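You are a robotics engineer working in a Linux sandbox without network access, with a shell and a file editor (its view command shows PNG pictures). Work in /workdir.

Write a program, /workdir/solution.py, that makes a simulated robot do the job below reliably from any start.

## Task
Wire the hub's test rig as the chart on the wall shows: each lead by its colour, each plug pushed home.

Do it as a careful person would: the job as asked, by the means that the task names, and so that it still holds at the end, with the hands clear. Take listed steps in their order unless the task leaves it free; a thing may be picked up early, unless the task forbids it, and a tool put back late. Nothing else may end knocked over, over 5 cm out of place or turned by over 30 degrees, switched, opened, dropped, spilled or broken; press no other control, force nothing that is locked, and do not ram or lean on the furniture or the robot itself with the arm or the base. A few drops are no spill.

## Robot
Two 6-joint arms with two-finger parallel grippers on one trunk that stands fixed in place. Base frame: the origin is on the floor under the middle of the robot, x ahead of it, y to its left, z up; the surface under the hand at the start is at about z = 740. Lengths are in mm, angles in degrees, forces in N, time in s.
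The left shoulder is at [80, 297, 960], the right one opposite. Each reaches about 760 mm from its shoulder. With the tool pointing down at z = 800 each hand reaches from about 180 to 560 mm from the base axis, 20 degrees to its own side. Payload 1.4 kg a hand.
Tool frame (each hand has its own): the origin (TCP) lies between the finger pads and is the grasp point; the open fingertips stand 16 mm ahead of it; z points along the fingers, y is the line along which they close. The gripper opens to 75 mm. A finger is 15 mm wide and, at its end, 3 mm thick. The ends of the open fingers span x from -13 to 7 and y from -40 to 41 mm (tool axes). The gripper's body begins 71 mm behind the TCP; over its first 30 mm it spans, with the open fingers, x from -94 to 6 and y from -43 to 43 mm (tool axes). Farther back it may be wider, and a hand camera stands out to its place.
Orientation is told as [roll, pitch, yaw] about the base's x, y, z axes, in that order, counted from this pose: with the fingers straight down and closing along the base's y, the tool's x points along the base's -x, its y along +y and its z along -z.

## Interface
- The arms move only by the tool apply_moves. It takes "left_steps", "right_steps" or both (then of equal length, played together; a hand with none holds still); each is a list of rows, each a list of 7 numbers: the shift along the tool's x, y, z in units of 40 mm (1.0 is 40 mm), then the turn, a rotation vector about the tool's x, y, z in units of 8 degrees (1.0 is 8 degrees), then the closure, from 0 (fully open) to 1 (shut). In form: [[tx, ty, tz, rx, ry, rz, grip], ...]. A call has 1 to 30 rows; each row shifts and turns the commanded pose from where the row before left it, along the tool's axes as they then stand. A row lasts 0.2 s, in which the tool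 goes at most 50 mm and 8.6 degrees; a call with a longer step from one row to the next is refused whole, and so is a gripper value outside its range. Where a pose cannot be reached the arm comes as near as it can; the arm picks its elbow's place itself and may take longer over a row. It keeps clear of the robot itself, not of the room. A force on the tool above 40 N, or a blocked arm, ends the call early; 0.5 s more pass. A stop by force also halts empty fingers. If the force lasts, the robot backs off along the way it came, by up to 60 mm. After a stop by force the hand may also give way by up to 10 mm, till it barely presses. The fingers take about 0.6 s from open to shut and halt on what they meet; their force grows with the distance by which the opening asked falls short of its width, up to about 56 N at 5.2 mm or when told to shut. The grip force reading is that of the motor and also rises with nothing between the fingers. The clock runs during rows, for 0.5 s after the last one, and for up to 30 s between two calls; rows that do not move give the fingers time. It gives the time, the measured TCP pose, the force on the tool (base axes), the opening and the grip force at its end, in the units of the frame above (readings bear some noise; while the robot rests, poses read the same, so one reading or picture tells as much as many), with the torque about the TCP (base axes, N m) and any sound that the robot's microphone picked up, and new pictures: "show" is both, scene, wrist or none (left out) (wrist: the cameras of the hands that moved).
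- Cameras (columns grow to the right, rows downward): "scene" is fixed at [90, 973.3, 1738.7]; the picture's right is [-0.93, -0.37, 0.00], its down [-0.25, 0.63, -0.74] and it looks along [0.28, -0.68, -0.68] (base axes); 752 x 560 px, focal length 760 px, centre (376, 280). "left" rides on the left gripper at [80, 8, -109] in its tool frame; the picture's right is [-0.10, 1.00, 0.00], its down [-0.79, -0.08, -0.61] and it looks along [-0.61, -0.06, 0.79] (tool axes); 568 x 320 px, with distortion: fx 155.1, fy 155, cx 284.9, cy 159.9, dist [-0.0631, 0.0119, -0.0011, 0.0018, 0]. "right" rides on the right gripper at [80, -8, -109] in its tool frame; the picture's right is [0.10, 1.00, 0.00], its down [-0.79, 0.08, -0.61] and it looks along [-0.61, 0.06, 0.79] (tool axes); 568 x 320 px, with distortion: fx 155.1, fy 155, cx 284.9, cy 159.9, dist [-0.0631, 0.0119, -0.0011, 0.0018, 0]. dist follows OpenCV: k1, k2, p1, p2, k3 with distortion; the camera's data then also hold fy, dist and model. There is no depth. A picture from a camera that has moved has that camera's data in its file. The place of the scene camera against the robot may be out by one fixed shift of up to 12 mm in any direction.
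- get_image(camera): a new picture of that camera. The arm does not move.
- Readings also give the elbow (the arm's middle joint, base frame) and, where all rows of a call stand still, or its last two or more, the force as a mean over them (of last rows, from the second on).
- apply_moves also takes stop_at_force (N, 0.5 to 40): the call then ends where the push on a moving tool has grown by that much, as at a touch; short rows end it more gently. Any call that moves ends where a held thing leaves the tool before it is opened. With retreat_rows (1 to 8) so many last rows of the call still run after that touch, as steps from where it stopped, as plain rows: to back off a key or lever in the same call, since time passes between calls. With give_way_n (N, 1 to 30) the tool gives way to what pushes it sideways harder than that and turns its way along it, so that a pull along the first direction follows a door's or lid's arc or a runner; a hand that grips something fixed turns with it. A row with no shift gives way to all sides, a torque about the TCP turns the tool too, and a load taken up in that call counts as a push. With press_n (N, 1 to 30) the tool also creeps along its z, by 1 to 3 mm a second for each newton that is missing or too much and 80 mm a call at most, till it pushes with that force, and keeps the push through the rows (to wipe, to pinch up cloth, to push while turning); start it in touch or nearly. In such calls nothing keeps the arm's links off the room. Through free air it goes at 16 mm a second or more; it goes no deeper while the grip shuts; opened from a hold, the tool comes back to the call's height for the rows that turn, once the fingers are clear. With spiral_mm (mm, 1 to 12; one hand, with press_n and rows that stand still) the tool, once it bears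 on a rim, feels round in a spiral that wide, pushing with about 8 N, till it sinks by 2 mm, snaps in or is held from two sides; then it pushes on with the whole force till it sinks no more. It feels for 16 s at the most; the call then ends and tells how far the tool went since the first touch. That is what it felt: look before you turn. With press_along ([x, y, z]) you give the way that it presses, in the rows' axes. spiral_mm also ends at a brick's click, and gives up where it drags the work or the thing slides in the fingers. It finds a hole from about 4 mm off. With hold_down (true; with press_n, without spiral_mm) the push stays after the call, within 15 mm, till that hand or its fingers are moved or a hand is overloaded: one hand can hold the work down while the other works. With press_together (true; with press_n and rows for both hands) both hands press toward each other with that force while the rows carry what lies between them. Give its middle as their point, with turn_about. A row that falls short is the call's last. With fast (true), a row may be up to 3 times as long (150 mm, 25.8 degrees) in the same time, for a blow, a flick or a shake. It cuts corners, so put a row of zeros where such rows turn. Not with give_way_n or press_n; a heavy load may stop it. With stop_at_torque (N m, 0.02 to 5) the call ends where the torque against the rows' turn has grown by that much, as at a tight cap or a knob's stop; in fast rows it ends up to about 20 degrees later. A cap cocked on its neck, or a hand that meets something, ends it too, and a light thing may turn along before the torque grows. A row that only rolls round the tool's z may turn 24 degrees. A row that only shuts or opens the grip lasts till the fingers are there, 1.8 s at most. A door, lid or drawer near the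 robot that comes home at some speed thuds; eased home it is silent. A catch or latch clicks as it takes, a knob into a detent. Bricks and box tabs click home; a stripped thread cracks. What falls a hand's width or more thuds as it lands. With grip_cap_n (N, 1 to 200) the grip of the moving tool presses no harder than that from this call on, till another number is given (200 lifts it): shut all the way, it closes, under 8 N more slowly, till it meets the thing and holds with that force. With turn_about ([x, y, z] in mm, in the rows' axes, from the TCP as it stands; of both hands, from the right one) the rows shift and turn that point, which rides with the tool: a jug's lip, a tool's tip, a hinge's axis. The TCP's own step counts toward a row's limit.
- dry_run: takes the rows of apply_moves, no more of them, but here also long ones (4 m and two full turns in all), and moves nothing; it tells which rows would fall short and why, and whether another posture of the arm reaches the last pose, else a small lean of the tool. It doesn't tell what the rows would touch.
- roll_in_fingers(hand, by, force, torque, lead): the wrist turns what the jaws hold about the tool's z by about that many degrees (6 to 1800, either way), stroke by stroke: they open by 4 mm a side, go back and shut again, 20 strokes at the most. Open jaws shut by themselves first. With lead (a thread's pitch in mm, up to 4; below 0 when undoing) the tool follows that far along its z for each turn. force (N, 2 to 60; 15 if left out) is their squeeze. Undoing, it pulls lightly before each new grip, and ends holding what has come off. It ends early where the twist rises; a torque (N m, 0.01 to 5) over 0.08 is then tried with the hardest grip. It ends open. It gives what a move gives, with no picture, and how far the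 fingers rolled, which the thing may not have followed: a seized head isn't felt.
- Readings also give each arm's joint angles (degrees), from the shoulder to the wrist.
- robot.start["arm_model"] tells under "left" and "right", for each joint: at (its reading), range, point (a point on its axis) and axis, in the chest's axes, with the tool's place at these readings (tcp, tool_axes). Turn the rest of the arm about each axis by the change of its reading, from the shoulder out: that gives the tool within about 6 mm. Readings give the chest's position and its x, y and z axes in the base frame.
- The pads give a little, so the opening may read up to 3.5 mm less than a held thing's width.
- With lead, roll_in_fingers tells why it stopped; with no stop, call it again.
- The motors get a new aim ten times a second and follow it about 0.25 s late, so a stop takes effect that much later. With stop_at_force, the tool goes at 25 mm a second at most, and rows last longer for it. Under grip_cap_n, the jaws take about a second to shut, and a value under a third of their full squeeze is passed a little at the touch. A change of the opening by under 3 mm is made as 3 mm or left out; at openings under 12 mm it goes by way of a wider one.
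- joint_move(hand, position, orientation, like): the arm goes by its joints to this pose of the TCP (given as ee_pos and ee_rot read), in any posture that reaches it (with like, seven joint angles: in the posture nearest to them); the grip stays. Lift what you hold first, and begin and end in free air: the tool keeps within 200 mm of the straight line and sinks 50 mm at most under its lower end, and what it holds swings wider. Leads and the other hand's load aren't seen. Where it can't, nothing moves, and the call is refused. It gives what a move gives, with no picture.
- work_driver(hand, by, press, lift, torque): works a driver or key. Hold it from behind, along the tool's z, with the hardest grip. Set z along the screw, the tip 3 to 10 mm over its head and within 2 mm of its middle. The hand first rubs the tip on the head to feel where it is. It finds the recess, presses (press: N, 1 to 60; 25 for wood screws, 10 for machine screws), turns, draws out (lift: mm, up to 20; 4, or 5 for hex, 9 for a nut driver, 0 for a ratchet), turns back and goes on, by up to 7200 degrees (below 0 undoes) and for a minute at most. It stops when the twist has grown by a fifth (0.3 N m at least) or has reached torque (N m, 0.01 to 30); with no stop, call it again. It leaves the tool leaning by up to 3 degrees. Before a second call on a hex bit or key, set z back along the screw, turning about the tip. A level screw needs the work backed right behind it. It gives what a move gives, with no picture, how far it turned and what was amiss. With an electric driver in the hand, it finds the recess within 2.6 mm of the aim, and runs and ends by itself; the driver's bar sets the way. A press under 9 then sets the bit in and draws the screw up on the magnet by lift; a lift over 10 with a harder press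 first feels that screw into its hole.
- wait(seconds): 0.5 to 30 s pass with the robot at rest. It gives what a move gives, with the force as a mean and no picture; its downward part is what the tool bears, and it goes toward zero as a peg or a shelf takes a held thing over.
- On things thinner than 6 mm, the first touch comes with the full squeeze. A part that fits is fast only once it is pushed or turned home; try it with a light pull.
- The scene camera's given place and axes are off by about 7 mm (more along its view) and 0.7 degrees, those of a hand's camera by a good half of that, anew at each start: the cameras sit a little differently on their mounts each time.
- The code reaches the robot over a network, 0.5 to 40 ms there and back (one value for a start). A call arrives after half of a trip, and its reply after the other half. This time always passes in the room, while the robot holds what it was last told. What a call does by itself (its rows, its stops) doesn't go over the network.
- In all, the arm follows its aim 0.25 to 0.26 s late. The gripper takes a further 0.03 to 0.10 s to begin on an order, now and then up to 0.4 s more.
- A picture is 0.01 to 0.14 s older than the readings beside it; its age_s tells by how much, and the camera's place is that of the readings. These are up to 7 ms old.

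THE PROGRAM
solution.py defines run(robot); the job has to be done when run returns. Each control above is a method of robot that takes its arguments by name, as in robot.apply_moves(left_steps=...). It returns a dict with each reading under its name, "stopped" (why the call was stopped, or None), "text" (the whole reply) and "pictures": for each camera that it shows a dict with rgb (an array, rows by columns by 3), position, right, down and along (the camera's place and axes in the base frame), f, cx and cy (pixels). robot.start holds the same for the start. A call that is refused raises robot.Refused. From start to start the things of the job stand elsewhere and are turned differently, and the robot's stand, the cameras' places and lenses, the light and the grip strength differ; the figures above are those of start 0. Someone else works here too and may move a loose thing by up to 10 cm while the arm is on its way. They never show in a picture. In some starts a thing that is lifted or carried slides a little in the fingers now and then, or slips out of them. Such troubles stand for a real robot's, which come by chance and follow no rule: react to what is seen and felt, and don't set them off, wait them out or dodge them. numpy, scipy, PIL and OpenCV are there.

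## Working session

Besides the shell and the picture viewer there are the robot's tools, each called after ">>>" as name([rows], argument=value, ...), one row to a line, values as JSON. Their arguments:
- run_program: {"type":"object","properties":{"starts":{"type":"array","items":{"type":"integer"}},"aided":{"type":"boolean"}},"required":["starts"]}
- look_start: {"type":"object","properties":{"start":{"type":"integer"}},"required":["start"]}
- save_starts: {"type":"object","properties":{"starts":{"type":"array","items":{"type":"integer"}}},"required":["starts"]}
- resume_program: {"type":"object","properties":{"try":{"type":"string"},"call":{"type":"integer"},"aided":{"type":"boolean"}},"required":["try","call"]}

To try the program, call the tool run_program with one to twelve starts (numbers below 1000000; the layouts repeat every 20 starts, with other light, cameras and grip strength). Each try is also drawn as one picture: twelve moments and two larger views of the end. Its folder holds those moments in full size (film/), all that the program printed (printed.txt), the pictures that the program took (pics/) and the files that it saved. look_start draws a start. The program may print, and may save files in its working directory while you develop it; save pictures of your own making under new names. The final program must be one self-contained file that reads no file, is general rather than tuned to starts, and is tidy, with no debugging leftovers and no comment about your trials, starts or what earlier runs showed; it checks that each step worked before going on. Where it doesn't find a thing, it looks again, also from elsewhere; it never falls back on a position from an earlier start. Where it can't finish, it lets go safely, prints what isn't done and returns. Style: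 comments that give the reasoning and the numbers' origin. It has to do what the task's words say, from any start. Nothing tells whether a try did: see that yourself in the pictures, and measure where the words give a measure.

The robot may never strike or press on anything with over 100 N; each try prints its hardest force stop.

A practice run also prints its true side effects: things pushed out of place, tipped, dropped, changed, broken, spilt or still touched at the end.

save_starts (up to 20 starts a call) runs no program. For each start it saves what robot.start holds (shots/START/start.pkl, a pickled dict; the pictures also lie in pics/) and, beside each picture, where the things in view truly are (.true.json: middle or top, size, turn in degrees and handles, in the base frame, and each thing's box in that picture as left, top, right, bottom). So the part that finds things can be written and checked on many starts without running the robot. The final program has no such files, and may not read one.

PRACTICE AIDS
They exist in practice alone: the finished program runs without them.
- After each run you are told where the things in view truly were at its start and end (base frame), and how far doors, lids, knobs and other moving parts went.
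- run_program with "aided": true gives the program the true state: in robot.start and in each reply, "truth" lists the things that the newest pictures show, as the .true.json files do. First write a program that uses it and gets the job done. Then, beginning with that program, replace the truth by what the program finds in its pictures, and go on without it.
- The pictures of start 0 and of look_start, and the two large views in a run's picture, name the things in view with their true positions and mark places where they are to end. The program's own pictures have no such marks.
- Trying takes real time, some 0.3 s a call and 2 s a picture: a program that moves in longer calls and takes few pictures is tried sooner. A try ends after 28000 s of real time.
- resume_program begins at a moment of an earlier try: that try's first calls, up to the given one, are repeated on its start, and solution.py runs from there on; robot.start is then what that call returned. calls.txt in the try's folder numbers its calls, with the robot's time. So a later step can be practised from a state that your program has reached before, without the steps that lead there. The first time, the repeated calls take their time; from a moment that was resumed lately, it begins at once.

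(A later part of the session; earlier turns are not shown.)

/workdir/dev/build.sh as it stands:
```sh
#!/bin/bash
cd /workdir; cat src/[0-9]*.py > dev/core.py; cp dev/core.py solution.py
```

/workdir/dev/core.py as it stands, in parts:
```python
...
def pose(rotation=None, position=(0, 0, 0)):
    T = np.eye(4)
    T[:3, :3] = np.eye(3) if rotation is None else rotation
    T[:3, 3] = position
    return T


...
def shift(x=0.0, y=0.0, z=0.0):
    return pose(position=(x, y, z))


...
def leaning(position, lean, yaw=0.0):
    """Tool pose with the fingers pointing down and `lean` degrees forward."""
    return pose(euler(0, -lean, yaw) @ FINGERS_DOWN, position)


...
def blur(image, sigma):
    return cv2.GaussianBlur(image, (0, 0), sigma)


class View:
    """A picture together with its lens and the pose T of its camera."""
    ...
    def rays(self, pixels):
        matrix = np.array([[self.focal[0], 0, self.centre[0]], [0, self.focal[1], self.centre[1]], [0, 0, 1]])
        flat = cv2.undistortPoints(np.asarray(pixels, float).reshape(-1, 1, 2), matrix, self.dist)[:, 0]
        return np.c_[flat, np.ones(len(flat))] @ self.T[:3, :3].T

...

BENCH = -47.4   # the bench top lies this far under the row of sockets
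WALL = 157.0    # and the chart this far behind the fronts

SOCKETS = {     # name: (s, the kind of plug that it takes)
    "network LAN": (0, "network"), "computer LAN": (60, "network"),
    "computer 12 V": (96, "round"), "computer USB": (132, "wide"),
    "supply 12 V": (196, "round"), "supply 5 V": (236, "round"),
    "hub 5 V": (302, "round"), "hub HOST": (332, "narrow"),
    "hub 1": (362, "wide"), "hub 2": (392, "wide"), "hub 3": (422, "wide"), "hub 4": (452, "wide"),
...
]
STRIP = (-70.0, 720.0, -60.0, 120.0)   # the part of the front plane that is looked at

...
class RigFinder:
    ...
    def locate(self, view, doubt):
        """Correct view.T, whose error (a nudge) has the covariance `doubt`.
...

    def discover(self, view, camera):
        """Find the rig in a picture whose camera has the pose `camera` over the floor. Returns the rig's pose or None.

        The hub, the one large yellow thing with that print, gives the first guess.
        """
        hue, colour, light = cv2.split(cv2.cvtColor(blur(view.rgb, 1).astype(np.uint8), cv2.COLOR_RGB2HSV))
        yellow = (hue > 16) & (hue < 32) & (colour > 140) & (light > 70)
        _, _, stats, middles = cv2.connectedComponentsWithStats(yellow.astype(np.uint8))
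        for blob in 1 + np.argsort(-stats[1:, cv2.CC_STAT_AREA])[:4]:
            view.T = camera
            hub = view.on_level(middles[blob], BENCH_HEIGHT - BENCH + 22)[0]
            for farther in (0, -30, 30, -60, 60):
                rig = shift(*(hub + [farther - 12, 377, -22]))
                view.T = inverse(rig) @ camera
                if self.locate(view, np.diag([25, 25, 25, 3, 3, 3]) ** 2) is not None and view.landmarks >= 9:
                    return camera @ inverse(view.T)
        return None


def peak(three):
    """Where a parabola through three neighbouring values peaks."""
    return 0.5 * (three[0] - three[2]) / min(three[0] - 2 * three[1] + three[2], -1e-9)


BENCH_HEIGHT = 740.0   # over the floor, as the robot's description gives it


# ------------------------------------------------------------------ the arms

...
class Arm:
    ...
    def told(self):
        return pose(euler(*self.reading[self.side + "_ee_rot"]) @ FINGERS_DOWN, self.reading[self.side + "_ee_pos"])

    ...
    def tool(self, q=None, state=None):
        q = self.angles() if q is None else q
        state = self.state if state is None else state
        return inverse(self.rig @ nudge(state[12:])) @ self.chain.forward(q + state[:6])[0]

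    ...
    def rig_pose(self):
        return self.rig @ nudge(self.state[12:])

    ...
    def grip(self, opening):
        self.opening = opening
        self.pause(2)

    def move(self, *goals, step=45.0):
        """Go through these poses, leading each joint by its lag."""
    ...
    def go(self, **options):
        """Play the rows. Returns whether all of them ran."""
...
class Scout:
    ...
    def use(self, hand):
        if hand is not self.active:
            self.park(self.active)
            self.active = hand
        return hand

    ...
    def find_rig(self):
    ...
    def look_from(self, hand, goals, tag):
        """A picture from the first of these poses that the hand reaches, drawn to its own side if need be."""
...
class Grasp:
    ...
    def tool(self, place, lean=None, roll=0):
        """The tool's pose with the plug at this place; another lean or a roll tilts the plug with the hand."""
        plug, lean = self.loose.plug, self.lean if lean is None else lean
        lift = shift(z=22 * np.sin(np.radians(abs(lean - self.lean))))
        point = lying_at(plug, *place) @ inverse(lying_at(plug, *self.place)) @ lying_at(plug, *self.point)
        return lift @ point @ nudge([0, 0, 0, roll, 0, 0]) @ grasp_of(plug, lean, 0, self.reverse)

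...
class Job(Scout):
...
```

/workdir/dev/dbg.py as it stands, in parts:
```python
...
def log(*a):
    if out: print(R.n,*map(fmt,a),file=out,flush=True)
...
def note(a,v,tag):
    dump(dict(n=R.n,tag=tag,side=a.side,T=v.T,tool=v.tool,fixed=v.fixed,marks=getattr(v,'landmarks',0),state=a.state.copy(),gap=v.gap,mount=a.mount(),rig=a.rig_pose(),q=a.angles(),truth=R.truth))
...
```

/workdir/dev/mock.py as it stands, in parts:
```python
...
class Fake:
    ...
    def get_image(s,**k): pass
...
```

```bash
cd /workdir && sed -n 1,380p src/60_job.py
```

```text
# ------------------------------------------------------- looking for the plugs

def mouth_of(socket):
    return shift(y=-SOCKETS[socket][0])


def plug_for(socket):
    return PLUGS[SOCKETS[socket][1]]


def postures(socket):
    """The models of this socket's plug: lying flat and, unless it is round, on its side."""
    kind = SOCKETS[socket][1]
    return [PLUGS[kind]] + ([ON_SIDE[kind]] if kind in ON_SIDE else [])


def watching(x, y, lean):
    """The tool's pose from which its camera sees this place on the bench sharply, and the rig's front beyond it."""
    sin, cos = np.sin(np.radians(lean)), np.cos(np.radians(lean))
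    back, above = 80 * cos + 109 * sin, 109 * cos - 80 * sin     # the camera, from the tool
    ahead = (32 + above - BENCH) * np.tan(np.radians(lean + 2))  # 12 degrees inside the picture's edge
    return leaning([min(x - ahead + back, -55), y, 32], lean)


class Loose:
    """A plug on the bench, taken to be the one for this socket. `rest` is how much of the views speaks against it."""

    def __init__(self, colour, socket, place, views, bench):
        self.colour, self.socket, self.views, self.bench = colour, socket, views, bench
        fits = [(*fit_lying(views, plug, place), plug) for plug in postures(socket)]
        self.rest, self.place, self.plug = min(fits, key=lambda fit: fit[0] + 0.2 * (fit[2] is not plug_for(socket)))
        self.cord = trace(bench.whole(colour), self.place)
        self.mate, self.askew, self.raised, self.roll = None, False, 0.0, 0.0

    def examine(self):
        """See whether a cord holds it askew or off the bench. Flat plugs read within 1.2 mm, 12 and 9 degrees."""
        place, raised, roll, pitch = fit_free(self.views, self.plug, self.place)
        log('free', place - self.place, raised, roll, pitch)   #DBG
        if raised > 1.6 or raised > -0.5 and (abs(roll) > 13 or abs(pitch) > 10):
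            self.place, self.askew, self.raised, self.roll = place, True, max(raised, 0), roll


class Scout:
    """The two hands, which take turns, and what their cameras find."""

    def __init__(self, robot):
        self.robot, self.finder = robot, RigFinder()
        self.left, self.right = (Hand(robot, side, self.finder, np.eye(4)) for side in ("left", "right"))
        self.active = self.right
        self.seated = set()
        self.expected = {}   # for each lead: the places where its loose plugs should be
        self.phantoms = []   # where a plug seemed to lie, but none was felt

    def empty_sockets(self, colour):
        return [name for name in CHART[colour] if name not in self.seated]

    def park(self, hand):
        side = 1 if hand is self.left else -1
        for height in (70, 32, 110):
            here = hand.tool(hand.bound_for)
            if here[2, 3] < 100:   # the elbow can't fold enough to rise straight from the bench's front edge
                hand.travel(leaning([-110, here[1, 3], height], 20))
            hand.move(inverse(hand.rig_pose()) @ leaning([300, side * 480, 1000], 10, side * 30))
            if hand.go():
                break

    def use(self, hand):
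        if hand is not self.active:
            self.park(self.active)
            self.active = hand
        return hand

    def hands_for(self, y):
        """Both hands, that on whose side y lies first; near the middle the hand at work goes on."""
        y += self.active.rig_pose()[1, 3] + (25 if self.active is self.left else -25)
        return (self.left, self.right) if y > 0 else (self.right, self.left)

    def hand_for(self, socket, place):
        """The hand that reaches both socket and plug, or else the plug."""
        home = shift(3) @ mouth_of(socket) @ grasp_of(plug_for(socket))
        for hand in self.hands_for(home[1, 3]):
            if hand.reaches(home, leaning([max(place[0], -160), place[1], BENCH + 15], 25)):
                return hand
        return self.hands_for(place[1])[0]

    def find_rig(self):
        picture = self.robot.start["pictures"]["scene"]
        for _ in range(3):
            scene = View(picture)
            rig = self.finder.discover(scene, scene.told)
            if rig is not None:
                self.left.rig = self.right.rig = shift(rig[0, 3], rig[1, 3], BENCH_HEIGHT - BENCH)
                return True
            self.park(self.left)   # the arms may hide it
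            self.park(self.right)
            picture = self.robot.get_image(camera="scene")["pictures"]["scene"]
        return False

    def look_from(self, hand, goals, tag):
        """A picture from the first of these poses that the hand reaches, drawn to its own side if need be."""
        for pull in range(0, 300, 25):
            for goal in goals:
                goal = shift(y=pull if hand.side == "left" else -pull) @ goal
                if hand.reaches(goal):
                    hand.travel(goal, ALOFT if self.seated else 32)
                    return [hand.look(tag)]
        return []

    def survey(self):
        """Let each hand learn its own errors, and map the bench on the way."""
        bench = Bench()
        for hand, row in ((self.left, (280, 120, -20)), (self.right, (370, 520, 670))):
            self.use(hand)
            high = self.look_from(hand, [leaning([-140, -row[1], 120], 25)], 'survey')
            high += self.look_from(hand, [leaning([-110, -row[1] + 40, 80], 35, -15)], 'survey')
            near = sum((self.look_from(hand, [leaning([-70, -s, 45], 22)], 'scan') for s in row), [])
            hand.grip(20)
            far = sum((self.look_from(hand, [leaning([-190, -s, 35], -8), leaning([-160, -s, 40], 10)], 'scan')
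                       for s in row[::-1]), [])
            hand.find_fingers([high + near, far])
            log('fingers', hand.state, [v.fixed for v in high + near + far])   #DBG
            for view in near + far:
                view.tool = view.T @ inverse(hand.mount())
            bench.add(near + far)
        for colour, sockets in CHART.items():
            self.expected[colour] = [np.array([-100.0, mouth_of(name)[1, 3], 0]) for name in sockets]
            self.expected[colour] = self.spots(bench, colour) or self.expected[colour]

    def spots(self, bench, colour, lenient=False):
        """The most plug-like places of this colour, one for each empty socket at most. A free plug scores over 0.7."""
        sockets, rated = self.empty_sockets(colour), []
        # A plug on its side looks round.
        for score, place in spot_plugs(bench.whole(colour), {SOCKETS[name][1] for name in sockets} | {"round"}):
            score -= 0.15 * sum(apart(place, phantom) < 8 for phantom in self.phantoms)
            score -= max(0, min(apart(place, there) for there in self.expected[colour]) - 150) / 800
            rated.append((score, place))
        rated.sort(key=lambda spot: -spot[0])
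        log('spots', colour, [(s[0], s[1].round()) for s in rated[:4]])   #DBG
        least = 0.3 if lenient else 0.45 if colour == "grey" else 0.58
        return [place for score, place in rated if score > least][:len(sockets)]

    def follow_others(self, bench, colour):
        """Note where this map shows the other leads' plugs, as one lead's cord often drags another."""
        for other, places in self.expected.items():
            if other != colour and places and bench.shows(places):
                spots = self.spots(bench, other)
                self.expected[other] = spots if len(spots) == len(self.empty_sockets(other)) else places

    def hover(self, hand, x, y, sides=(40, -40), tag='hover'):
        self.use(hand).opening = 10
        sides = sorted(sides, key=lambda side: abs(y + side - hand.tool()[1, 3]))
        return sum((self.look_from(hand, [watching(x, y + side, lean) for lean in (25, 10, -5)], tag)
                    for side in sides), [])

    def search(self, bench, colour, x, y):
        """Look farther and farther round the point where a plug was expected."""
        row = sorted(range(20, -700, -135), key=lambda there: abs(there - y))
        for points in ([(x - 70, y)], [(-40, y + 110), (-40, y - 110), (-160, y - 110), (-160, y + 110)],
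                       [(x, y) for y in sorted(row[2:]) for x in (-60, -200)]):
            for x, y in points:
                bench.add(self.hover(self.hands_for(y)[0], x, np.clip(y, -700, 30), (0,), 'search'))
            spots = self.spots(bench, colour) or self.spots(bench, colour, lenient=len(points) > 1)
            if len(spots) == len(self.empty_sockets(colour)) or spots and len(points) > 1:
                break
        return spots

    def identify(self, colour, spots, views, bench):
        """Tell which socket each plug is for: by its kind if that shows, else so that the cord is not crossed."""
        spots, sockets = sorted(spots, key=lambda place: -place[1]), self.empty_sockets(colour)
        if len(spots) < len(sockets):
            sockets.sort(key=lambda name: abs(mouth_of(name)[1, 3] - spots[0][1]))
        orders = [sockets] if plug_for(sockets[0]) is plug_for(sockets[-1]) else [sockets, sockets[::-1]]
        ways = [[Loose(colour, *pair, views, bench) for pair in zip(order, spots)] for order in orders]
        return min(ways, key=lambda way: sum(loose.rest for loose in way) + 0.3 * (way is not ways[0]))

    def sight(self, colour, urgency):
        """Find the lead's loose plugs, the most urgent one first, and look at that one closely."""
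        places = self.expected[colour]
        aim = np.mean([behind(place, 12.5) for place in places if apart(place, places[0]) < 110], 0)
        socket = min(self.empty_sockets(colour), key=lambda name: abs(mouth_of(name)[1, 3] - aim[1]))
        for attempt in range(3):
            views = self.hover(self.hand_for(socket, aim), *aim[:2])
            bench = Bench().add(views)
            spots = self.spots(bench, colour) or self.spots(bench, colour, lenient=attempt > 0)
            if len(spots) < (1 if attempt else len(self.empty_sockets(colour))):
                spots = self.search(bench, colour, *aim[:2])
            if not spots:
                log('NOT FOUND', colour, truth(colour))   #DBG
                return []
            plugs = sorted(self.identify(colour, spots, views, bench), key=urgency, reverse=True)
            self.expected[colour] = [loose.place for loose in plugs]
            socket, off = plugs[0].socket, behind(plugs[0].place, 12.5) - aim
            if -20 < off[0] < 50 and abs(off[1]) < 55:
                break
            aim = aim + off
        for loose, mate in itertools.permutations(plugs, 2):
            loose.mate = mate
        self.follow_others(bench, colour)
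        log('SIGHT', socket, [(p.place, p.rest, len(p.cord)) for p in plugs], 'truth', truth(colour))   #DBG
        return plugs

    def strike_off(self, socket):
        """Note that a socket has lost its plug, which then lies somewhere before it."""
        self.seated.remove(socket)
        colour = next(colour for colour, sockets in CHART.items() if socket in sockets)
        self.expected[colour].append(np.array([-60, mouth_of(socket)[1, 3], 0]))

    def inspect(self):
        """Look along the sockets for plugs that have come out again."""
        views, row = [], (-40, 60, 160, 270, 380, 490, 590, 690)
        for s in row if self.active is self.left else row[::-1]:
            hand = self.use(self.hands_for(-s)[0])
            hand.opening = 0
            views += self.look_from(hand, [leaning([-62, -s, 34], 22)], 'inspect')
        for socket in sorted(self.seated):
            close = [view for view in views if view.fixed and abs(view.T[1, 3] + SOCKETS[socket][0]) < 170]
            empty = [x for x in (self.finder.mouth_likeness(view, socket) for view in close) if x is not None]
            log('INSPECT', socket, np.array(empty), np.zeros(1))   #DBG
            if empty and np.mean(sorted(empty)[-2:]) > 0.72:   # a mouth with a plug in it stays under 0.62
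                self.strike_off(socket)


# -------------------------------------------------------------------- the job

PATIENCE = 6      # steps spent on one plug (a failed push counts twice) before its lead is begun another way
ROLL = 55         # how far the wrist can roll a plug that it holds low over the bench
TIME_LIMIT = 2400  # the job takes about 1000 s


class Grasp:
    """A way to take a loose plug: by its body, or by its cord at a station behind that."""

    def __init__(self, loose, point, station, lean, reverse):
        self.loose, self.station, self.lean, self.reverse = loose, station, lean, reverse
        self.place, self.point = loose.place, point   # where the plug lies, and where the fingers come down
        self.width, self.height = loose.plug.body[1:] if station == BODY else (4, loose.plug.body[2] / 2 + 3)
        self.direct = (station, lean, reverse) == (BODY, LEAN, False)   # only this one fits before a socket
        self.cost, self.held = 0.0, None

    def tool(self, place, lean=None, roll=0):
        """The tool's pose with the plug at this place; another lean or a roll tilts the plug with the hand."""
        plug, lean = self.loose.plug, self.lean if lean is None else lean
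        lift = shift(z=22 * np.sin(np.radians(abs(lean - self.lean))))
        point = lying_at(plug, *place) @ inverse(lying_at(plug, *self.place)) @ lying_at(plug, *self.point)
        return lift @ point @ nudge([0, 0, 0, roll, 0, 0]) @ grasp_of(plug, lean, 0, self.reverse)

    def askew(self):
        """The tool's pose that meets a raised or rolled plug squarely, the fingertips 2 mm under its middle."""
        loose, under = self.loose, self.height / 2 - 2
        most = np.degrees(np.arcsin(min((loose.raised + under) / (self.width / 2 + 7), 0.5)))   # keeps them off the bench
        middle = shift(z=loose.raised) @ lying_at(loose.plug, *self.point)
        middle = middle @ nudge([0, 0, 0, np.clip(loose.roll, -most, most), 0, 0])
        return middle @ shift(z=under) @ grasp_of(loose.plug, self.lean, 0, self.reverse)


class Job(Scout):
    def __init__(self, robot):
        super().__init__(robot)
        self.bights = {colour: bight(colour) for colour in CHART}
        self.tried = []             # points where the fingers have come down without getting a plug's body
        self.on_top = []            # places where a plug was laid from above, so no cord lies over it
        self.staged = []            # places where a plug was laid to be taken again
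        self.failures = Counter()   # by socket: plugs that did not go home
        self.shifted = Counter()    # by pair of leads: how often the second was moved to make room for the first
        self.on_side = Counter()    # by socket: how often its plug was found lying on its side
        self.firm = set()           # sockets whose plugs were pressed again, and left alone since

    # --- planning

    def hanging(self, colour, planned=False):
        """The bights of the other leads that are plugged in, and if `planned` of all that come before this one."""
        before = list(CHART)[:list(CHART).index(colour)] if planned else []
        maps = [bights for other, bights in self.bights.items()
                if other in before or other != colour and self.seated.intersection(CHART[other])]
        return np.array(maps + [np.full_like(self.bights[colour], -99)])

    def taken_room(self, colour, planned=False):
        return self.hanging(colour, planned).max(0)

    def hanging_cords(self, colour):
        """A map of where the other leads' cords should hang; they keep within about 12 mm of their bights' edges."""
        return ramp(np.abs(self.hanging(colour)).min(0), 14, 5)

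    def best_grasp(self, hand, loose, direct, lifting=False):
        """The grasp that promises most. A plug under seated cords is better drawn out by its own than lifted."""
        clutter, own = loose.bench.clutter([loose]), loose.bench.whole(loose.colour)
        room, cords = self.taken_room(loose.colour), self.hanging_cords(loose.colour)
        free = any(apart(loose.place, place) < 35 for place in self.on_top)
        holds = [(behind(loose.place, -BODY), BODY)] + [(place, -38 - 6 * k) for k, place in enumerate(loose.cord)][1::2]
        options = []
        for (point, station), lean, reverse in itertools.product(holds, (LEAN, 25, 10, -5), (False, True)):
            grasp = Grasp(loose, point, station, lean, reverse)
            if abs((point[2] + 180 * reverse + 180) % 360 - 180) > 100:
                continue
            beside = grasp.width / 2 + np.arange(2.0, 8)
            fingers = grid(range(-10, 8), np.r_[beside, -beside])
            cost = 0 if grasp.direct and direct else 0.9 + abs(lean - 20) / 200
            cost += 4 * mean_at(clutter, point, fingers)[0]
            cost += 1.5 * mean_at(clutter, point, grid(range(-45, -10, 2), range(-16, 17, 2)))[0]
            cost += 1.2 * sum(apart(point, there) < 8 for there in self.tried)
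            if lifting:   # the nearer to the cord's middle, the better the lead hangs
                cost += 1.3 + station / 150
            elif station != BODY:
                cost += 0.6 - station / 300
            if station != BODY:
                cost -= 0.5 * mean_at(own, point, grid([-4, 0, 4], [0]))[0]
            if not free:
                cost += 1.8 * ramp(mean_at(room, point, [(-10, 0)])[0], -6, 10) + 0.6 * mean_at(cords, point, fingers)[0]
            grasp.cost = cost
            options.append(grasp)
        for grasp in sorted(options, key=lambda option: option.cost):
            goal = grasp.tool(grasp.place)
            if hand.reaches(goal, shift(z=25) @ goal) and is_clear(goal, grasp.width + 12, self.seated):
                return grasp
        return None

    def choose_grasp(self, loose, direct):
        """A hand and its best grasp, or None. If that is a poor one, more of the cord is looked at first."""
        first = self.hand_for(loose.socket, loose.place)
        for again in (False, True):
            for hand in (first, self.left if first is self.right else self.right):
                grasp = self.best_grasp(hand, loose, direct)
                if grasp:
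                    break
            if again or grasp and grasp.cost < 1.5:
                return grasp and (hand, grasp)
            self.follow_cords(first, [loose])

    def follow_cords(self, hand, plugs):
        """Look at where the map of these plugs' cords ends, and trace them further."""
        end = behind(np.mean([loose.cord[-1] for loose in plugs], 0) * [1, 1, len(plugs) == 1], 30 * len(plugs))
        plugs[0].bench.add(self.hover(hand, max(end[0], -250), end[1], (0,), 'search'))
        for loose in plugs:
            loose.cord = trace(loose.bench.whole(loose.colour), loose.place)

    def staging_costs(self, hand, loose):
        """Places for a plug that is to go in next, with their costs: free, turned to the rig and towards its socket."""
        here, mouth = loose.place, mouth_of(loose.socket)
        stride = 70 if hand.reaches(mouth @ grasp_of(loose.plug)) else 130   # else the other hand has to get it
        wanted = here[1] + np.clip(mouth[1, 3] - here[1], -stride, stride)
        places = grid(range(-65, -205, -15), wanted + np.arange(-96, 97, 12),
                      {np.clip(here[2], -most, most) for most in (20, 55, 85, 180)})
        costs = np.abs(places - [-85, wanted, 0]) @ [1 / 200, 1 / 150, 1 / 60]
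        costs += 0.4 * ramp(intrusion(self.taken_room(loose.colour), loose.plug, places), -5, 15)
        costs += 1.5 * mean_at(self.hanging_cords(loose.colour), places, grid(range(-70, 9, 3), (-10, 0, 10)))
        costs += 0.4 * sum(np.hypot(*(places - there)[:, :2].T) < 30 for there in self.tried + self.staged)
        return places, costs + self.crowding(loose.bench.clutter([loose]), loose, places)

    def waiting_costs(self, loose, both):
        """Places for a plug that has to wait out of the way; with `both`, there must be room for its mate beside it."""
        places = grid(range(-50, -222, -7), loose.place[1] + np.arange(-112, 113, 7), [np.clip(loose.place[2], -35, 35)])
        room, plugs = self.taken_room(loose.colour, True), [loose, loose.mate] if both else [loose]
        clutter = loose.bench.clutter(plugs)
        costs = np.abs(places - loose.place) @ [1 / 400, 1 / 200, 0]
        for plug in plugs:
            its = places + [0, 33 * np.sign(plug.place[1] - loose.place[1]), 0]
            costs += np.maximum(intrusion(room, plug.plug, its) + 6, 0) / 8
            costs += self.crowding(clutter, plug, its, cord=4, uncrossed=plug is loose)
        if loose.mate and not both:   # or the two might end on either side of a bight
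            costs += 1.5 * ramp(np.abs(places[:, 1] - loose.mate.place[1]), 55, 110)
        return places, costs

    def drawing_costs(self, grasp):
        """Places to which a plug can be drawn along its cord, with their costs: best out from under all others."""
        loose, ways = grasp.loose, grid(range(20, 170, 10), range(-45, 46, 15))
        angles = np.arctan2(*(grasp.point - grasp.place)[1::-1]) + np.radians(ways[:, 1])
        places = grasp.place + ways[:, :1] * np.c_[np.cos(angles), np.sin(angles), 0 * angles]
        costs = np.abs(ways) @ [1 / 250, 1 / 90]
        costs += np.maximum(intrusion(self.taken_room(loose.colour, True), loose.plug, places) + 10, 0) / 20
        costs += 2 * ramp(self.active.rig[0, 3] + places[:, 0], 320, 270)   # nearer the robot, no hand can take it
        return places, costs + self.crowding(loose.bench.clutter([loose]), loose, places, cord=0) / 2

    def landing_costs(self, grasp, plugs):
        """Places for the held lead's plug when the lead is laid down as it lay, with their costs for both plugs."""
        loose = grasp.loose
        middle = np.mean([mouth_of(name)[1, 3] for name in CHART[loose.colour]])
        skew = np.degrees(np.angle(sum(np.exp(1j * np.radians(plug.place[2])) for plug in plugs)))
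        places = grid(range(-70, -215, -10), middle + np.arange(-160, 161, 8), grasp.place[2] - skew * np.array([1, 0.5, 0]))
        room, clutter, costs = self.taken_room(loose.colour, True), loose.bench.clutter(plugs), 0
        for plug in plugs:
```

```bash
cd /workdir && sed -n 381,740p src/60_job.py; cat dev/dbg.py
```

```text
            its = moved(plug.place, grasp.place, places)
            costs += np.abs(its - [-110, middle, 0]) @ [1 / 300, 1 / 400, 1 / 200]
            costs += np.clip(intrusion(room, plug.plug, its) + 15, 0, 40) / 30
            costs += self.crowding(clutter, plug, its, cord=1, uncrossed=False)
        return places, costs

    @staticmethod
    def crowding(clutter, loose, places, cord=1.5, uncrossed=True):
        """The cost of lying on other leads, beyond the plug's mate (which would twist the cord) or off the bench."""
        costs = 4 * mean_at(clutter, places, grid(range(-36, 9, 2), range(-18, 19, 2)))
        costs += cord * mean_at(clutter, places, grid(range(-100, -36, 3), range(-8, 9, 2)))
        if loose.mate and uncrossed:
            mate = loose.mate.place[1]
            costs += 1.5 * ramp((places[:, 1] - mate) * np.sign(loose.place[1] - mate), 26, 10)
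        return costs + 99 * (np.abs(places[:, 1] + 353) > 378)   # the bench reaches from y = 46 to -752

    def best_place(self, hand, grasp, places, costs, roll, haste):
        """The cheapest place that the hand reaches, and the tool's pose there. `haste` is what a direct grasp is worth."""
        best, least = None, 50
        for k in np.argsort(costs):
            if costs[k] > least:
                break
            direct = lying_at(grasp.loose.plug, *places[k]) @ grasp_of(plug_for(grasp.loose.socket))
            cost = costs[k] + haste * (not any(each.reaches(direct) for each in (self.left, self.right)))
            for lean in range(int(grasp.lean), -6, -15) if cost < least else []:
                goal = grasp.tool(places[k], lean, roll)
                if hand.reaches(goal, shift(z=22) @ goal) and is_clear(goal, 28, self.seated):
                    best, least = (places[k], goal), cost
                    break
        return best

    # --- doing

    def close_on(self, hand, grasp):
        """Come down and shut the fingers. Returns whether they hold what they were meant to."""
        loose, goal, by_body = grasp.loose, grasp.tool(grasp.place), grasp.station == BODY
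        if by_body and (loose.askew or grasp.direct and self.failures[loose.socket] % 2):
            view = self.use(hand).take(goal, grasp.width + 9, grasp.height + 2, 4, grasp.askew())
        else:
            view = self.use(hand).take(goal, grasp.width + 12, grasp.height + loose.raised, 5 if by_body else 2.2)
        # The width between the fingers tells the plug's kind better than the pictures do. A cord reads under 4 mm.
        felt = [(socket, plug) for socket in [loose.socket] + self.empty_sockets(loose.colour)
                for plug in postures(socket) if by_body and view and hand.holds(plug)]
        log('shut', view is not None, hand.gap(), view and view.tool[2, 3] - goal[2, 3])   #DBG
        if felt:
            loose.socket, loose.plug = felt[0]
            grasp.held = held_at(view, shift(*view.dragged) @ lying_at(loose.plug, *loose.place))
            grasp.direct &= view.tool[2, 3] - goal[2, 3] < 2.2 and loose.plug is plug_for(loose.socket)
            return True
        self.tried.append(grasp.point)
        if by_body and view and hand.gap() < 3:
            self.phantoms.append(loose.place)
        if by_body or not view or hand.gap() > 4:
            hand.let_go(max(grasp.width, hand.gap()))
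            return False
        return True

    def pick_up(self, loose, direct):
        """Take hold of a plug and slide it out from under other leads. Returns the hand and its grasp, or None."""
        loose.examine()
        hand, grasp = self.choose_grasp(loose, direct) or (None, None)
        if not grasp:
            log('NO GRASP')   #DBG
            self.phantoms.append(loose.place)
            return None
        log('GRASP', hand.side, (grasp.station, grasp.lean, grasp.reverse), grasp.cost, 'askew' * loose.askew)   #DBG
        if not self.close_on(hand, grasp):
            return None
        place = behind(loose.place, self.overlap(loose) if grasp.station == BODY else 0)
        front = max(behind(place, -10)[0], grasp.point[0] + place[0] - loose.place[0])
        hand.move(shift(min(0, -46 - front), 0, 6) @ grasp.tool(place), step=20)   # seated plugs reach to x = -38
        return hand, grasp

    def overlap(self, loose):
        """How far a plug has to slide back before it is lifted, lest its front take another cord along."""
        cords = self.hanging_cords(loose.colour)
        if mean_at(cords, loose.place, grid(range(-52, -30, 3), (-10, 10)))[0] > 0.4:   # the fingers would catch one
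            return 0
        front = grid(range(-8, 14, 2), range(-14, 15, 2))
        lying, hanging = (mean_at(each, loose.place, front)[0] for each in (loose.bench.clutter([loose]), cords))
        return 22 if lying > 0.08 or hanging > 0.4 else 0

    def set_aside(self, hand, grasp, places, costs, lifted=False, haste=0.7):
        """Lay the held plug down in the best of these places; one that lay on its side is rolled over."""
        loose, rolls, room = grasp.loose, (0,), self.taken_room(grasp.loose.colour)
        if grasp.station == BODY and loose.plug is not plug_for(loose.socket):
            self.on_side[loose.socket] += 1
            roll = ROLL * (-1) ** self.on_side[loose.socket]   # which way the cord lets it lie flat is not known
            if self.on_side[loose.socket] > 1 and self.seated.intersection(CHART[loose.colour]):
                roll, lifted = self.wring(hand, grasp), True
            rolls = (roll, 0.7 * roll, -roll, 0)
        elif grasp.station != BODY and (grasp.station < -62 or intrusion(room, loose.plug, grasp.place)[0] > 5):
            (places, costs), haste = self.drawing_costs(grasp), 0.2
        found = next(filter(None, (self.best_place(hand, grasp, places, costs, roll, haste) for roll in rolls)), None)
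        place, goal = found or (grasp.place, grasp.tool(grasp.place))
        # Sliding keeps the lead flat and draws it out from under others, but the fingers must not meet any.
        way = np.linspace(grasp.point, np.r_[carry(goal, [0, 0, 16])[:2], grasp.point[2]], 12)
        low = not lifted and View.sample(room, on_map(way, grid([0], [-9, 9]))).max() < 0
        log('ASIDE', place, low, found is not None)   #DBG
        hand.lay_down(goal, low)
        self.staged.append(place)
        self.on_top += [] if low or grasp.station != BODY else [place]
        self.expected[loose.colour] = [place] + ([loose.mate.place] if loose.mate else [])

    def wring(self, hand, grasp):
        """Draw the held plug sideways from its seated mate till the cord is taut, and roll it there. Returns the roll.

        That undoes a twist which has set in the cord; slack, the cord would only stand up in a loop.
        """
        colour, side = grasp.loose.colour, 1 if hand is self.left else -1
        (mate,) = self.seated.intersection(CHART[colour])
        end = mouth_of(mate)[1, 3] + side * (cord_length(colour) + 30)   # the soft arm pulls with some 2 N there
        way = [(-140, (end + grasp.place[1]) / 2, 40, 30), (-90, end - side * 50, 85, 30), (-80, end, 90, 10)]
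        hand.move(shift(z=30) @ hand.tool(hand.bound_for), step=30)
        for x, y, yaw, step in way + way[::-1]:
            goals = (pose(euler(-side * share * ROLL, 0, side * yaw), (x, y, 20)) @ inverse(grasp.held)
                     for share in (1, 0.8, 0.6, 0.3, 0))
            hand.move(*itertools.islice(filter(hand.reaches, goals), 1), step=step)
            hand.go()
            log('taut', (hand.command - hand.told())[:3, 3], hand.gap())   #DBG
        return -side * ROLL

    def open_out(self, hand, grasp):
        """Carry a lead's first plug sideways to its socket: that opens its U and leaves the mate well before the rig.

        Rising on the way keeps the U from standing up. Near a seated cord the
        plug has to rise over that first, and it hangs the higher the nearer the rig.
        """
        loose, here = grasp.loose, hand.tool(hand.bound_for)
        place, end = place_of(here @ grasp.held), mouth_of(loose.socket)[1, 3]
        x, y = min(place[0], -56), place[1] + np.clip(end - place[1], -55, 55)
        if intrusion(self.taken_room(loose.colour), loose.plug, np.linspace(place, [x, y, place[2]], 6)).max() > -12:
            hand.move(shift(z=np.interp(place[0], (-160, -80), (18, 57))) @ here, step=30)
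            hand.pause()
        way = [pose(euler(yaw=place[2] / 2), (x, y, 20)), shift(x, end, 22)]
        hand.move(*[T @ inverse(grasp.held) for T in way], step=30)

    def deliver(self, hand, grasp):
        """Carry the held plug to its socket and push it home, or else lay it down again."""
        loose, mate, mouth = grasp.loose, grasp.loose.mate, mouth_of(grasp.loose.socket)
        y, end = loose.place[1], mouth[1, 3]
        log('TRY', loose.socket.replace(' ', '_'), SOCKETS[loose.socket][1], 0)   #DBG
        if mate:
            self.open_out(hand, grasp)
        if hand.bring(loose.plug, grasp.held, mouth):
            home = hand.plug_in(loose.plug, grasp.held, mouth)
            log('DONE' if home else 'FAILED', loose.socket, len(self.seated) + 1, hand.reading['time'] if home else hand.gap())   #DBG
            if home or not hand.withdraw():   # one that sticks half way is left to the inspection
                hand.let_go(loose.plug.body[1])
                self.seated.add(loose.socket)
                dragged = mate.place + [0, 0.1 * (end - y), 0] if mate else loose.place
                self.expected[loose.colour] = [dragged for _ in self.empty_sockets(loose.colour)]
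                return
            loose.place = np.array([-80, end, 0])
        else: log('FAILED', 'caught', hand.gap())   #DBG
        self.failures[loose.socket] += 1
        if hand.gap() < 2:   # it has slipped out somewhere on the way
            self.expected[loose.colour][0] = np.array([-80, (y + end) / 2, 0])
        else:
            self.set_aside(hand, grasp, *self.staging_costs(hand, loose), lifted=True)

    def make_room(self, colour):
        """Move the later leads' plugs out of where this lead's cord is going to hang. Returns whether any was there."""
        def depth(places):
            return intrusion(self.bights[colour], PLUGS["round"], places).max()

        if colour == "orange":   # there is no room beside that one, so what lies under it is lifted out afterwards
            return False
        moves = self.shifted.total()
        for other in list(CHART)[:list(CHART).index(colour):-1]:
            while self.expected[other] and self.shifted[colour, other] < 4:
                allowed = 3 + 5 * self.shifted[colour, other]   # a cord draws its plug back a little after each move
                if depth(self.expected[other]) < allowed:
                    break
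                self.shifted[colour, other] += 1
                plugs = self.sight(other, lambda loose: depth(loose.place))
                plugs = [loose for loose in plugs if depth(loose.place) > allowed]
                if not plugs:
                    self.shifted[colour, other] += 1
                    break
                plans = [(loose, *self.waiting_costs(loose, both=len(plugs) > 1)) for loose in plugs]
                loose, places, costs = min(plans, key=lambda plan: plan[2].min())
                log('ROOM', colour, depth(loose.place), places[costs.argmin()], costs.min(), loose.place)   #DBG
                taken = self.pick_up(loose, direct=False)
                if taken:
                    self.set_aside(*taken, places, costs, haste=0.3)
        return self.shifted.total() > moves

    def take_seated(self, socket, farther_back=0.0):
        """Take a plug where it sits in its socket. Returns the hand, and the plug's pose in it or None."""
        plug, mouth = plug_for(socket), mouth_of(socket)
        hand = self.use(self.hand_for(socket, place_of(mouth)))
        view = hand.take(shift(-farther_back, 0, 1) @ mouth @ grasp_of(plug), plug.body[1] + 9, plug.body[2])
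        if view and hand.gap() < 3:
            self.strike_off(socket)
        return hand, held_at(view, mouth) if view and hand.holds(plug) else None

    def pull_through(self, colour):
        """Free a lead whose second plug is lost or caught: unplug the first and lift it till the whole lead hangs clear.

        The second is then let down behind the bights, on top of all, and the first goes back in.
        """
        (socket,), (other,) = self.seated.intersection(CHART[colour]), self.empty_sockets(colour)
        hand, held = self.take_seated(socket)
        y = mouth_of(socket)[1, 3]
        log('PULL', socket, held is not None, hand.gap())   #DBG
        if held is None or not hand.withdraw():
            hand.let_go(plug_for(socket).body[1])
            return
        self.seated.remove(socket)
        back = max(-155, 375 - hand.rig[0, 3])   # it lands up to 100 mm behind the hand, and has to be within reach
        there = np.clip(y + 100 * np.sign(mouth_of(other)[1, 3] - y), -680, -40)
        hand.move(leaning([-70, y, 60], LEAN), leaning([-120, y, 150], LEAN), step=25)
        hand.hoist(leaning([back, there, 0], LEAN), cord_length(colour) + 10)
        hand.move(leaning([back - 15, y, 130], LEAN), step=25)
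        loose = Loose(colour, socket, np.array([back - 35, there, 0]), [], Bench())
        grasp = Grasp(loose, behind(loose.place, -BODY), BODY, LEAN, False)
        grasp.held = held
        self.deliver(hand, grasp)

    def is_buried(self, loose):
        """Whether a plug lies under a seated cord's bight."""
        return (intrusion(self.taken_room(loose.colour), loose.plug, loose.place)[0] > 8
                and not any(apart(loose.place, place) < 45 for place in self.on_top))

    def lift_out(self, plugs):
        """Take a loose lead by the middle of its cord, lift it clear of what lies over it and lay it down in the open."""
        hand, colour = self.active, plugs[0].colour
        for _ in range(2):
            self.follow_cords(hand, plugs)
            grasps = [self.best_grasp(hand, loose, direct=False, lifting=True) for loose in plugs]
            grasp = min(filter(None, grasps), key=lambda grasp: grasp.cost, default=None)
            if grasp and grasp.cost < 1.2:
                break
        log('LIFT', grasp and (grasp.station, grasp.lean, grasp.reverse, grasp.cost, grasp.point), [len(p.cord) for p in plugs])   #DBG
        if not grasp or not self.close_on(hand, grasp):
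            return False
        found = self.best_place(hand, grasp, *self.landing_costs(grasp, plugs), roll=0, haste=0.2)
        place, goal = found or (grasp.place, grasp.tool(grasp.place))
        self.expected[colour] = [moved(loose.place, grasp.place, place)[0] for loose in plugs]
        log('LAND', self.expected[colour], goal[:3, 3])   #DBG
        # The plugs hang nearly under the hand, which draws back as it comes down, so that they point at the rig.
        hand.hoist(shift(min(place[0] - 20, -90) - goal[0, 3]) @ goal, cord_length(colour) + 30 + grasp.station)
        hand.lay_down(goal)
        self.on_top += self.expected[colour]
        return True

    def wire(self, colour):
        """Plug a lead in. Each step puts a plug into its socket, or at least where it can be taken better.

        A cord keeps its U shape, so a plug drags its mate along. The one that
        has farthest to go outwards goes first: that opens the U, where moving
        inwards would wind it into a loop.
        """
        def urgency(loose):
            outwards = (mouth_of(loose.socket)[1, 3] - loose.place[1]) * (1 if loose.socket == CHART[colour][0] else -1)
            outwards += 60 * (loose.socket == "supply 12 V")   # its mate then swings away from the grey bight, not under it
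            return outwards if effort < PATIENCE else -outwards

        effort, lifts = 0, 0
        most_lifts = 3 if plug_for(CHART[colour][0]).round else 1   # each may twist the cord and turn a flat plug over
        self.on_top, self.staged = [], []
        for _ in range(16):
            empty = self.empty_sockets(colour)
            if not empty or self.active.reading["time"] > TIME_LIMIT:
                return
            self.firm.clear()
            if len(empty) == 1 and colour in FORCE: FORCE.remove(colour); effort = 99   #DBG
            if effort >= PATIENCE and len(empty) == 1:
                self.pull_through(colour)
                effort = 0
                continue
            self.make_room(colour)
            plugs = self.sight(colour, urgency)
            if self.make_room(colour):   # for what that look has shown
                continue
            if not plugs and len(empty) == 2:
                return
            if len(empty) == 2 and (lifts < most_lifts and any(map(self.is_buried, plugs)) or effort > 3 + 4 * lifts):
                lifts += 1
                if self.lift_out(plugs):
                    continue
            effort += 1 if plugs else PATIENCE
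            taken = plugs and self.pick_up(plugs[0], direct=True)
            if taken:
                hand, grasp = taken
                if grasp.direct and hand.reaches(shift(3) @ mouth_of(plugs[0].socket) @ grasp_of(plugs[0].plug)):
                    self.deliver(hand, grasp)
                    effort = 0 if plugs[0].socket in self.seated else effort + 1
                else:
                    self.set_aside(hand, grasp, *self.staging_costs(hand, plugs[0]))

    def press_again(self, socket):
        """Push a seated plug once more: work beside it may have drawn it out by a few millimetres, which hardly shows."""
        plug, mouth = plug_for(socket), mouth_of(socket)
        self.left.heard = self.right.heard = ""
        hand, held = self.take_seated(socket, 3)   # so the fingers clear the box even if it is far from home
        if held is not None:
            start = hand.tool()[0, 3]
            snapped = hand.push_home(plug, held, mouth, PUSHES[:1])
            log('AGAIN', socket, snapped, hand.tool()[0, 3] - start)   #DBG
            if not snapped and hand.tool()[0, 3] > start + 1.5:   # one that is home gives by 0.3 mm; this may have jammed
                hand.push_home(plug, held, mouth)
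            self.firm.add(socket)
        else: log('AGAIN', socket, 'MISSED', hand.gap())   #DBG
        hand.let_go(plug.body[1])
        hand.go()
        if "pop" in hand.heard.split("snap")[-1]:   # some plug's catch has let go
            self.firm.clear()

    def work(self):
        if not self.find_rig():
            return
        self.survey()
        for _ in range(8):
            for colour in CHART:
                if ONLY and colour not in ONLY: continue   #DBG
                self.wire(colour)
            if ONLY: return self.inspect()   #DBG
            self.inspect()
            if len(self.seated) == len(SOCKETS):
                if self.firm == self.seated:
                    return
                for socket in SOCKETS if self.active is self.left else reversed(SOCKETS):
                    if socket not in self.firm:
                        self.press_again(socket)
            if self.active.reading["time"] > TIME_LIMIT:
                return

    def finish(self):
        self.active.grip(max(self.active.opening, self.active.gap() + 10))
        self.park(self.active)
        for colour, sockets in CHART.items():
            for socket in sockets:
                if socket not in self.seated:
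                    print("Not done: the %s lead is not in %s." % (colour, socket))
                elif socket not in self.firm:
                    print("Not checked: the %s lead is in %s, but may not be right home." % (colour, socket))


TIME_LIMIT = 1400   #DBG
ONLY = []   #DBG
FORCE = []   #DBG


def run(robot):
    robot = record(robot)   #DBG
    FORCE.extend({}.get(layout(robot), []))   #DBG
    job = Job(robot)
    try:
        job.work()
    except Exception:   #DBG
        import traceback; log(traceback.format_exc()); print(traceback.format_exc()[-300:])   #DBG
    finally:
        log('END', len(job.seated), job.active.reading['time'])   #DBG
        if len(job.seated) < 16: job.firm = set(SOCKETS)   #DBG
        job.seated |= set(SOCKETS) if len(job.seated) < 12 else set()   #DBG
        job.finish()
import pickle, numpy as np, time
np.set_printoptions(precision=2,suppress=True,linewidth=200)
R=None; out=None
def fmt(x):
    if isinstance(x,(float,np.floating)): return '%.2f'%x
    if isinstance(x,(list,tuple)): return '('+' '.join(map(fmt,x))+')'
    return str(x)
def log(*a):
    if out: print(R.n,*map(fmt,a),file=out,flush=True)
def odd(r): return [l for l in r['text'].split('\n') if not l.startswith(('left_','right_','chest','time','left j','right j','stops so'))]
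def dump(x): pickle.dump(x,R.f); R.f.flush()
def note(a,v,tag):
    dump(dict(n=R.n,tag=tag,side=a.side,T=v.T,tool=v.tool,fixed=v.fixed,marks=getattr(v,'landmarks',0),state=a.state.copy(),gap=v.gap,mount=a.mount(),rig=a.rig_pose(),q=a.angles(),truth=R.truth))
def truth(word):
    return [(t['name'].split()[1],t['centre'],t['yaw']+90,t.get('tilt')) for t in (R.truth or []) if word in t['name'] and 'plug' in t['name']]
class Recorder:
    def __init__(s,robot):
        s._r=robot; s.start=robot.start; s.Refused=robot.Refused; s.n=0; s.truth=robot.start.get('truth'); s.f=open('notes.pkl','wb')
    def __getattr__(s,name):
        def f(**kw):
            s.n+=1; r=getattr(s._r,name)(**kw)
            if r.get('truth'): s.truth=r['truth']
            if r.get('heard'): log('SOUND',name,repr(r['heard']))
            return r
        return f
def record(robot):
    global R,out
    R=Recorder(robot); out=open('out.txt','w'); return R
def layout(robot):
    key=lambda s: np.r_[s['left_ee_pos'],s['right_ee_pos']]
    d=[np.linalg.norm(key(pickle.load(open(f'/workdir/shots/{k}/start.pkl','rb')))-key(robot.start)) for k in range(20)]
    log('layout',int(np.argmin(d)),min(d)); return int(np.argmin(d))
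```

View /workdir/start0/pics/000_scene.png

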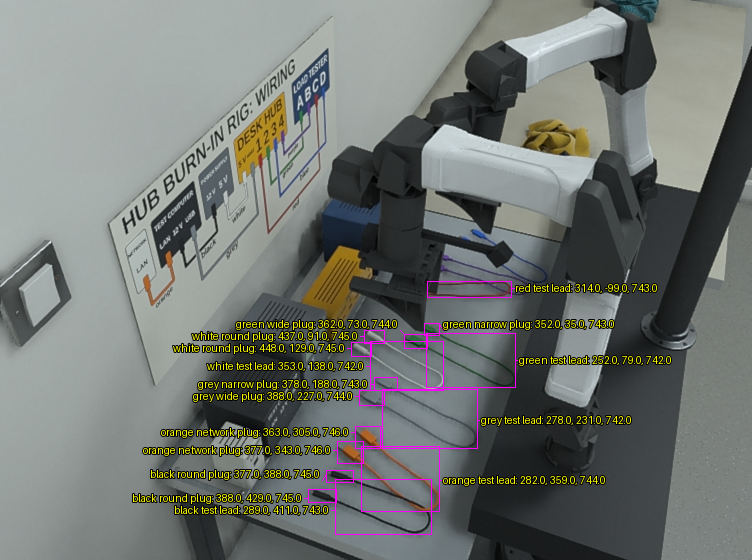

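```bash
cd /workdir && cat dev/data.py dev/disc.py dev/chart3.py; ls runs | tail -30; ls runs/022_start31 | head; ls dev
```

```text
import sys,pickle,json,glob,os; sys.path.insert(0,'/workdir/dev')
import numpy as np, cv2
import core as C
np.set_printoptions(precision=2,suppress=True,linewidth=190)
def notes(run):
    f=open(f'/workdir/runs/{run}/notes.pkl','rb'); out=[]
    try:
        while True: out.append(pickle.load(f))
    except (EOFError,pickle.UnpicklingError): pass
    return out
def files(run): return sorted((f for f in glob.glob(f'/workdir/runs/{run}/pics/*.png') if 'scene' not in f and int(os.path.basename(f).split('_')[0])>0),key=lambda f:int(os.path.basename(f).split('_')[0]))
def views(run,tags=None,lo=0,hi=1e9):
    N=notes(run); Fs=files(run); out=[]
    for k,f in zip(N,Fs):
        if (tags is None or k['tag'] in tags) and lo<=k['n']<=hi:
            p=json.load(open(f[:-3]+'json')); p['rgb']=cv2.imread(f)[...,::-1]
            v=C.View(p); v.__dict__.update(k); out.append(v)
    return out
def save(name,rgb): cv2.imwrite('/workdir/dev/'+name+'.png',np.clip(rgb,0,255).astype(np.uint8)[...,::-1])
def crop(v,P,w=84,h=56,sc=3.4,img=None):
    u=v.project(P); return cv2.resize(cv2.getRectSubPix(v.rgb if img is None else img,(w,h),tuple(map(float,u)))[::-1,::-1],None,fx=sc,fy=sc,interpolation=cv2.INTER_CUBIC)
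def grid(ims,cols):
    ims=list(ims)
    while len(ims)%cols: ims.append(0*ims[0])
    return np.vstack([np.hstack(ims[i:i+cols]) for i in range(0,len(ims),cols)])
def label(im,t):
    im=np.ascontiguousarray(np.clip(im,0,255).astype(np.uint8)); cv2.putText(im,t,(3,12),0,0.42,(255,255,0),1); return im
from data import *
F=C.RigFinder(); P=pickle.load(open('chart.pkl','rb')); n=0; E=[]
for k in list(range(20))+list(range(200,280)):
    st=pickle.load(open(f'/workdir/shots/{k}/start.pkl','rb')); row=[]
    for cam in ('left','right'):
        v=C.View(st['pictures'][cam]); rig=F.discover(v,v.told)
        if rig is None: row.append(None)
        else:
            row.append(v.landmarks)
            if k in P: E.append(np.r_[rig[:2,3]-P[k][2][:2,3],rig[2,3]-787.4])
    if None in row or k not in P: print(k,k in P,row,end=' | ')
E=np.array(E); print(); print(len(E),E.mean(0),E.std(0),np.abs(E).max(0))
from data import *
P=pickle.load(open('chart.pkl','rb')); V={}
for k in P:
    v=C.View(pickle.load(open(f'/workdir/shots/{k}/start.pkl','rb'))['pictures']['scene']); v.T=P[k][0]; V[k]=v
S,Z=np.meshgrid(np.arange(-20,700,1.),np.arange(360,200,-1.))
for wall in (150,152,153,154,155,156,157):
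    I=np.array([np.log(v.sample(v.rgb,v.project(np.stack([0*S+wall,-S,Z],-1)))+4) for v in V.values()])
    I-=np.percentile(I,80,axis=(1,2),keepdims=True); M=np.median(I,0)
    print(wall,np.abs(np.diff(M,axis=1)).mean(), np.median(np.abs(I-M).mean((1,2,3))))
    if wall==154: pickle.dump(M,open('chartM.pkl','wb')); save('a',cv2.resize(np.exp(M)*200,None,fx=2.4,fy=2.4))
020_start2
020_start6
020_start7
020_start8
020_start9
021_start0
021_start11
021_start13
021_start16
021_start17
021_start18
021_start19
021_start2
021_start6
021_start7
021_start8
021_start9
022_start20
022_start21
022_start23
022_start27
022_start28
022_start29
022_start30
022_start31
022_start32
022_start33
022_start36
022_start38
024_start31
calls.txt
film
film.png
notes.pkl
out.txt
pics
printed.txt
solution.py
__pycache__
a.png
b.png
ba.pkl
ba.py
build.sh
chart.pkl
chart.py
chart2.py
chart3.py
chartM.pkl
core.py
data.py
dbg.py
disc.py
dist.py
drv.py
entry.pkl
entry.py
exp.py
far.py
fitf.py
fitp.py
fitw.py
free.py
full.py
geo.py
gm.py
inh.py
insp.py
maps.pkl
maps.py
meas.py
mock.py
mont.py
mos.py
multi.py
pitch.py
plugs.py
pulls.py
pushes.py
reach.py
reach2.py
reach3.py
rec.py
res_tail.py
sc0.png
sc12.png
sc16.png
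sc4.png
sc8.png
seg.py
show.py
sid.py
sid2.py
smoke.py
story.py
t.py
t1.py
t2.py
tex.png
tex2.pkl
tries.py
when.py
```

```bash
cd /workdir && python3 - <<'EOF'
import re
p='src/20_rig.py'; s=open(p).read()
a=s.index('    def discover(self, view, camera):'); b=s.index('def peak(three):')
s=s[:a]+'''    def discover(self, view):
        """Find view.T for a camera that faces the rig from some 300 mm. Returns whether it was found.

        The hub, the one large yellow thing with that print, gives the first guess.
        """
        hue, colour, light = cv2.split(cv2.cvtColor(blur(view.rgb, 1).astype(np.uint8), cv2.COLOR_RGB2HSV))
        yellow = (hue > 14) & (hue < 34) & (colour > 120) & (light > 50)
        _, _, stats, middles = cv2.connectedComponentsWithStats(yellow.astype(np.uint8))
        for blob in 1 + np.argsort(-stats[1:, cv2.CC_STAT_AREA])[:4]:
            view.T = view.told
            ray = view.rays(middles[blob])[0]
            for distance in (300, 250, 360, 420) if ray[0] > 0.3 else ():
                view.T = pose(view.told[:3, :3], np.array(HUB) - ray * distance / ray[0])
                if self.locate(view, np.diag([40, 40, 40, 5, 5, 5]) ** 2) is not None and view.landmarks >= 9:
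                    return True
        return False


'''+s[b:]
s=s.replace('''STRIP = (-70.0''','''HUB = (15, -377, 20)   # the middle of what shows of the hub from above and before it
STRIP = (-70.0''')
s=s.replace('''

BENCH_HEIGHT = 740.0   # over the floor, as the robot's description gives it
''','')
s=s.replace('''BENCH = -47.4   # the bench top lies this far under the row of sockets
WALL = 157.0    # and the chart this far behind the fronts
''','''BENCH_HEIGHT = 740.0   # over the floor, as the robot's description gives it
BENCH = -47.4   # the bench top lies this far under the row of sockets
WALL = 155.0    # and the chart this far behind the fronts
''')
open(p,'w').write(s)
p='src/60_job.py'; s=open(p).read()
a=s.index('    def find_rig(self):'); b=s.index('    def look_from(self, hand, goals, tag):')
s=s[:a]+'''    def find_rig(self):
        """Look ahead, from well above all that may stand on the bench, until the rig's front is recognised."""
        for hand, side in ((self.left, 1), (self.right, -1)):
            for x, y, z in ((360, 60, 930), (400, 0, 960), (340, 180, 920)):
                self.use(hand).move(leaning([x, side * y, z], 45))
                hand.go()
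                view = View(self.robot.get_image(camera=hand.side)["pictures"][hand.side])
                view.fixed, view.tool, view.gap = False, None, 0; note(hand, view, 'find')   #DBG
                if self.finder.discover(view):
                    self.left.rig = self.right.rig = shift(*(view.told - view.T)[:2, 3], BENCH_HEIGHT - BENCH)
                    log('RIG', hand.side, (x, y, z), view.landmarks, self.left.rig[:3, 3])   #DBG
                    return True
        return False

'''+s[b:]
open(p,'w').write(s)
EOF
bash dev/build.sh
cat > dev/sv_tail.py <<'EOF'

def work(self):
    for hand, side in ((self.right, -1), (self.left, 1)):
        for x, y, z in ((340, 180, 920), (400, 0, 960), (360, 60, 930)):
            self.use(hand).move(leaning([x, side * y, z], 45))
            ok=hand.go()
            view = View(self.robot.get_image(camera=hand.side)["pictures"][hand.side])
            view.fixed, view.tool, view.gap = False, None, 0; note(hand, view, 'find')
            found=self.finder.discover(view)
            log('FIND',hand.side,(x,y,z),ok,found,getattr(view,'landmarks',0),(view.told - view.T)[:3, 3])
    if not self.find_rig(): return
    for hand, row in ((self.left, (280, 120, -20)), (self.right, (370, 520, 670))):
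        self.use(hand)
        high = self.look_from(hand, [leaning([-140, -row[1], 120], 25)], 'survey')
        high += self.look_from(hand, [leaning([-110, -row[1] + 40, 80], 35, -15)], 'survey')
        near = sum((self.look_from(hand, [leaning([-70, -s, 45], 22)], 'scan') for s in row[:1]), [])
        log('FIXED',[v.fixed for v in high+near],hand.rig_pose()[:3,3])
        hand.grip(20)
        hand.move(leaning([-140,-325,200],45))
        for g in (leaning([-105,-325,250],75),leaning([-60,-325,310],60),leaning([0,-325,310],60)):
            v=self.look_from(hand,[g],'chart'); log('CHART',hand.side,[x.tool[:3,3] for x in v],[x.fixed for x in v])
        hand.move(leaning([-140,-325,200],45))
    self.seated=set(SOCKETS); self.firm=set(SOCKETS)
Job.work=work
EOF
cat dev/core.py dev/sv_tail.py > solution.py; python3 -c "import solution"
```

```text
(no output)
```

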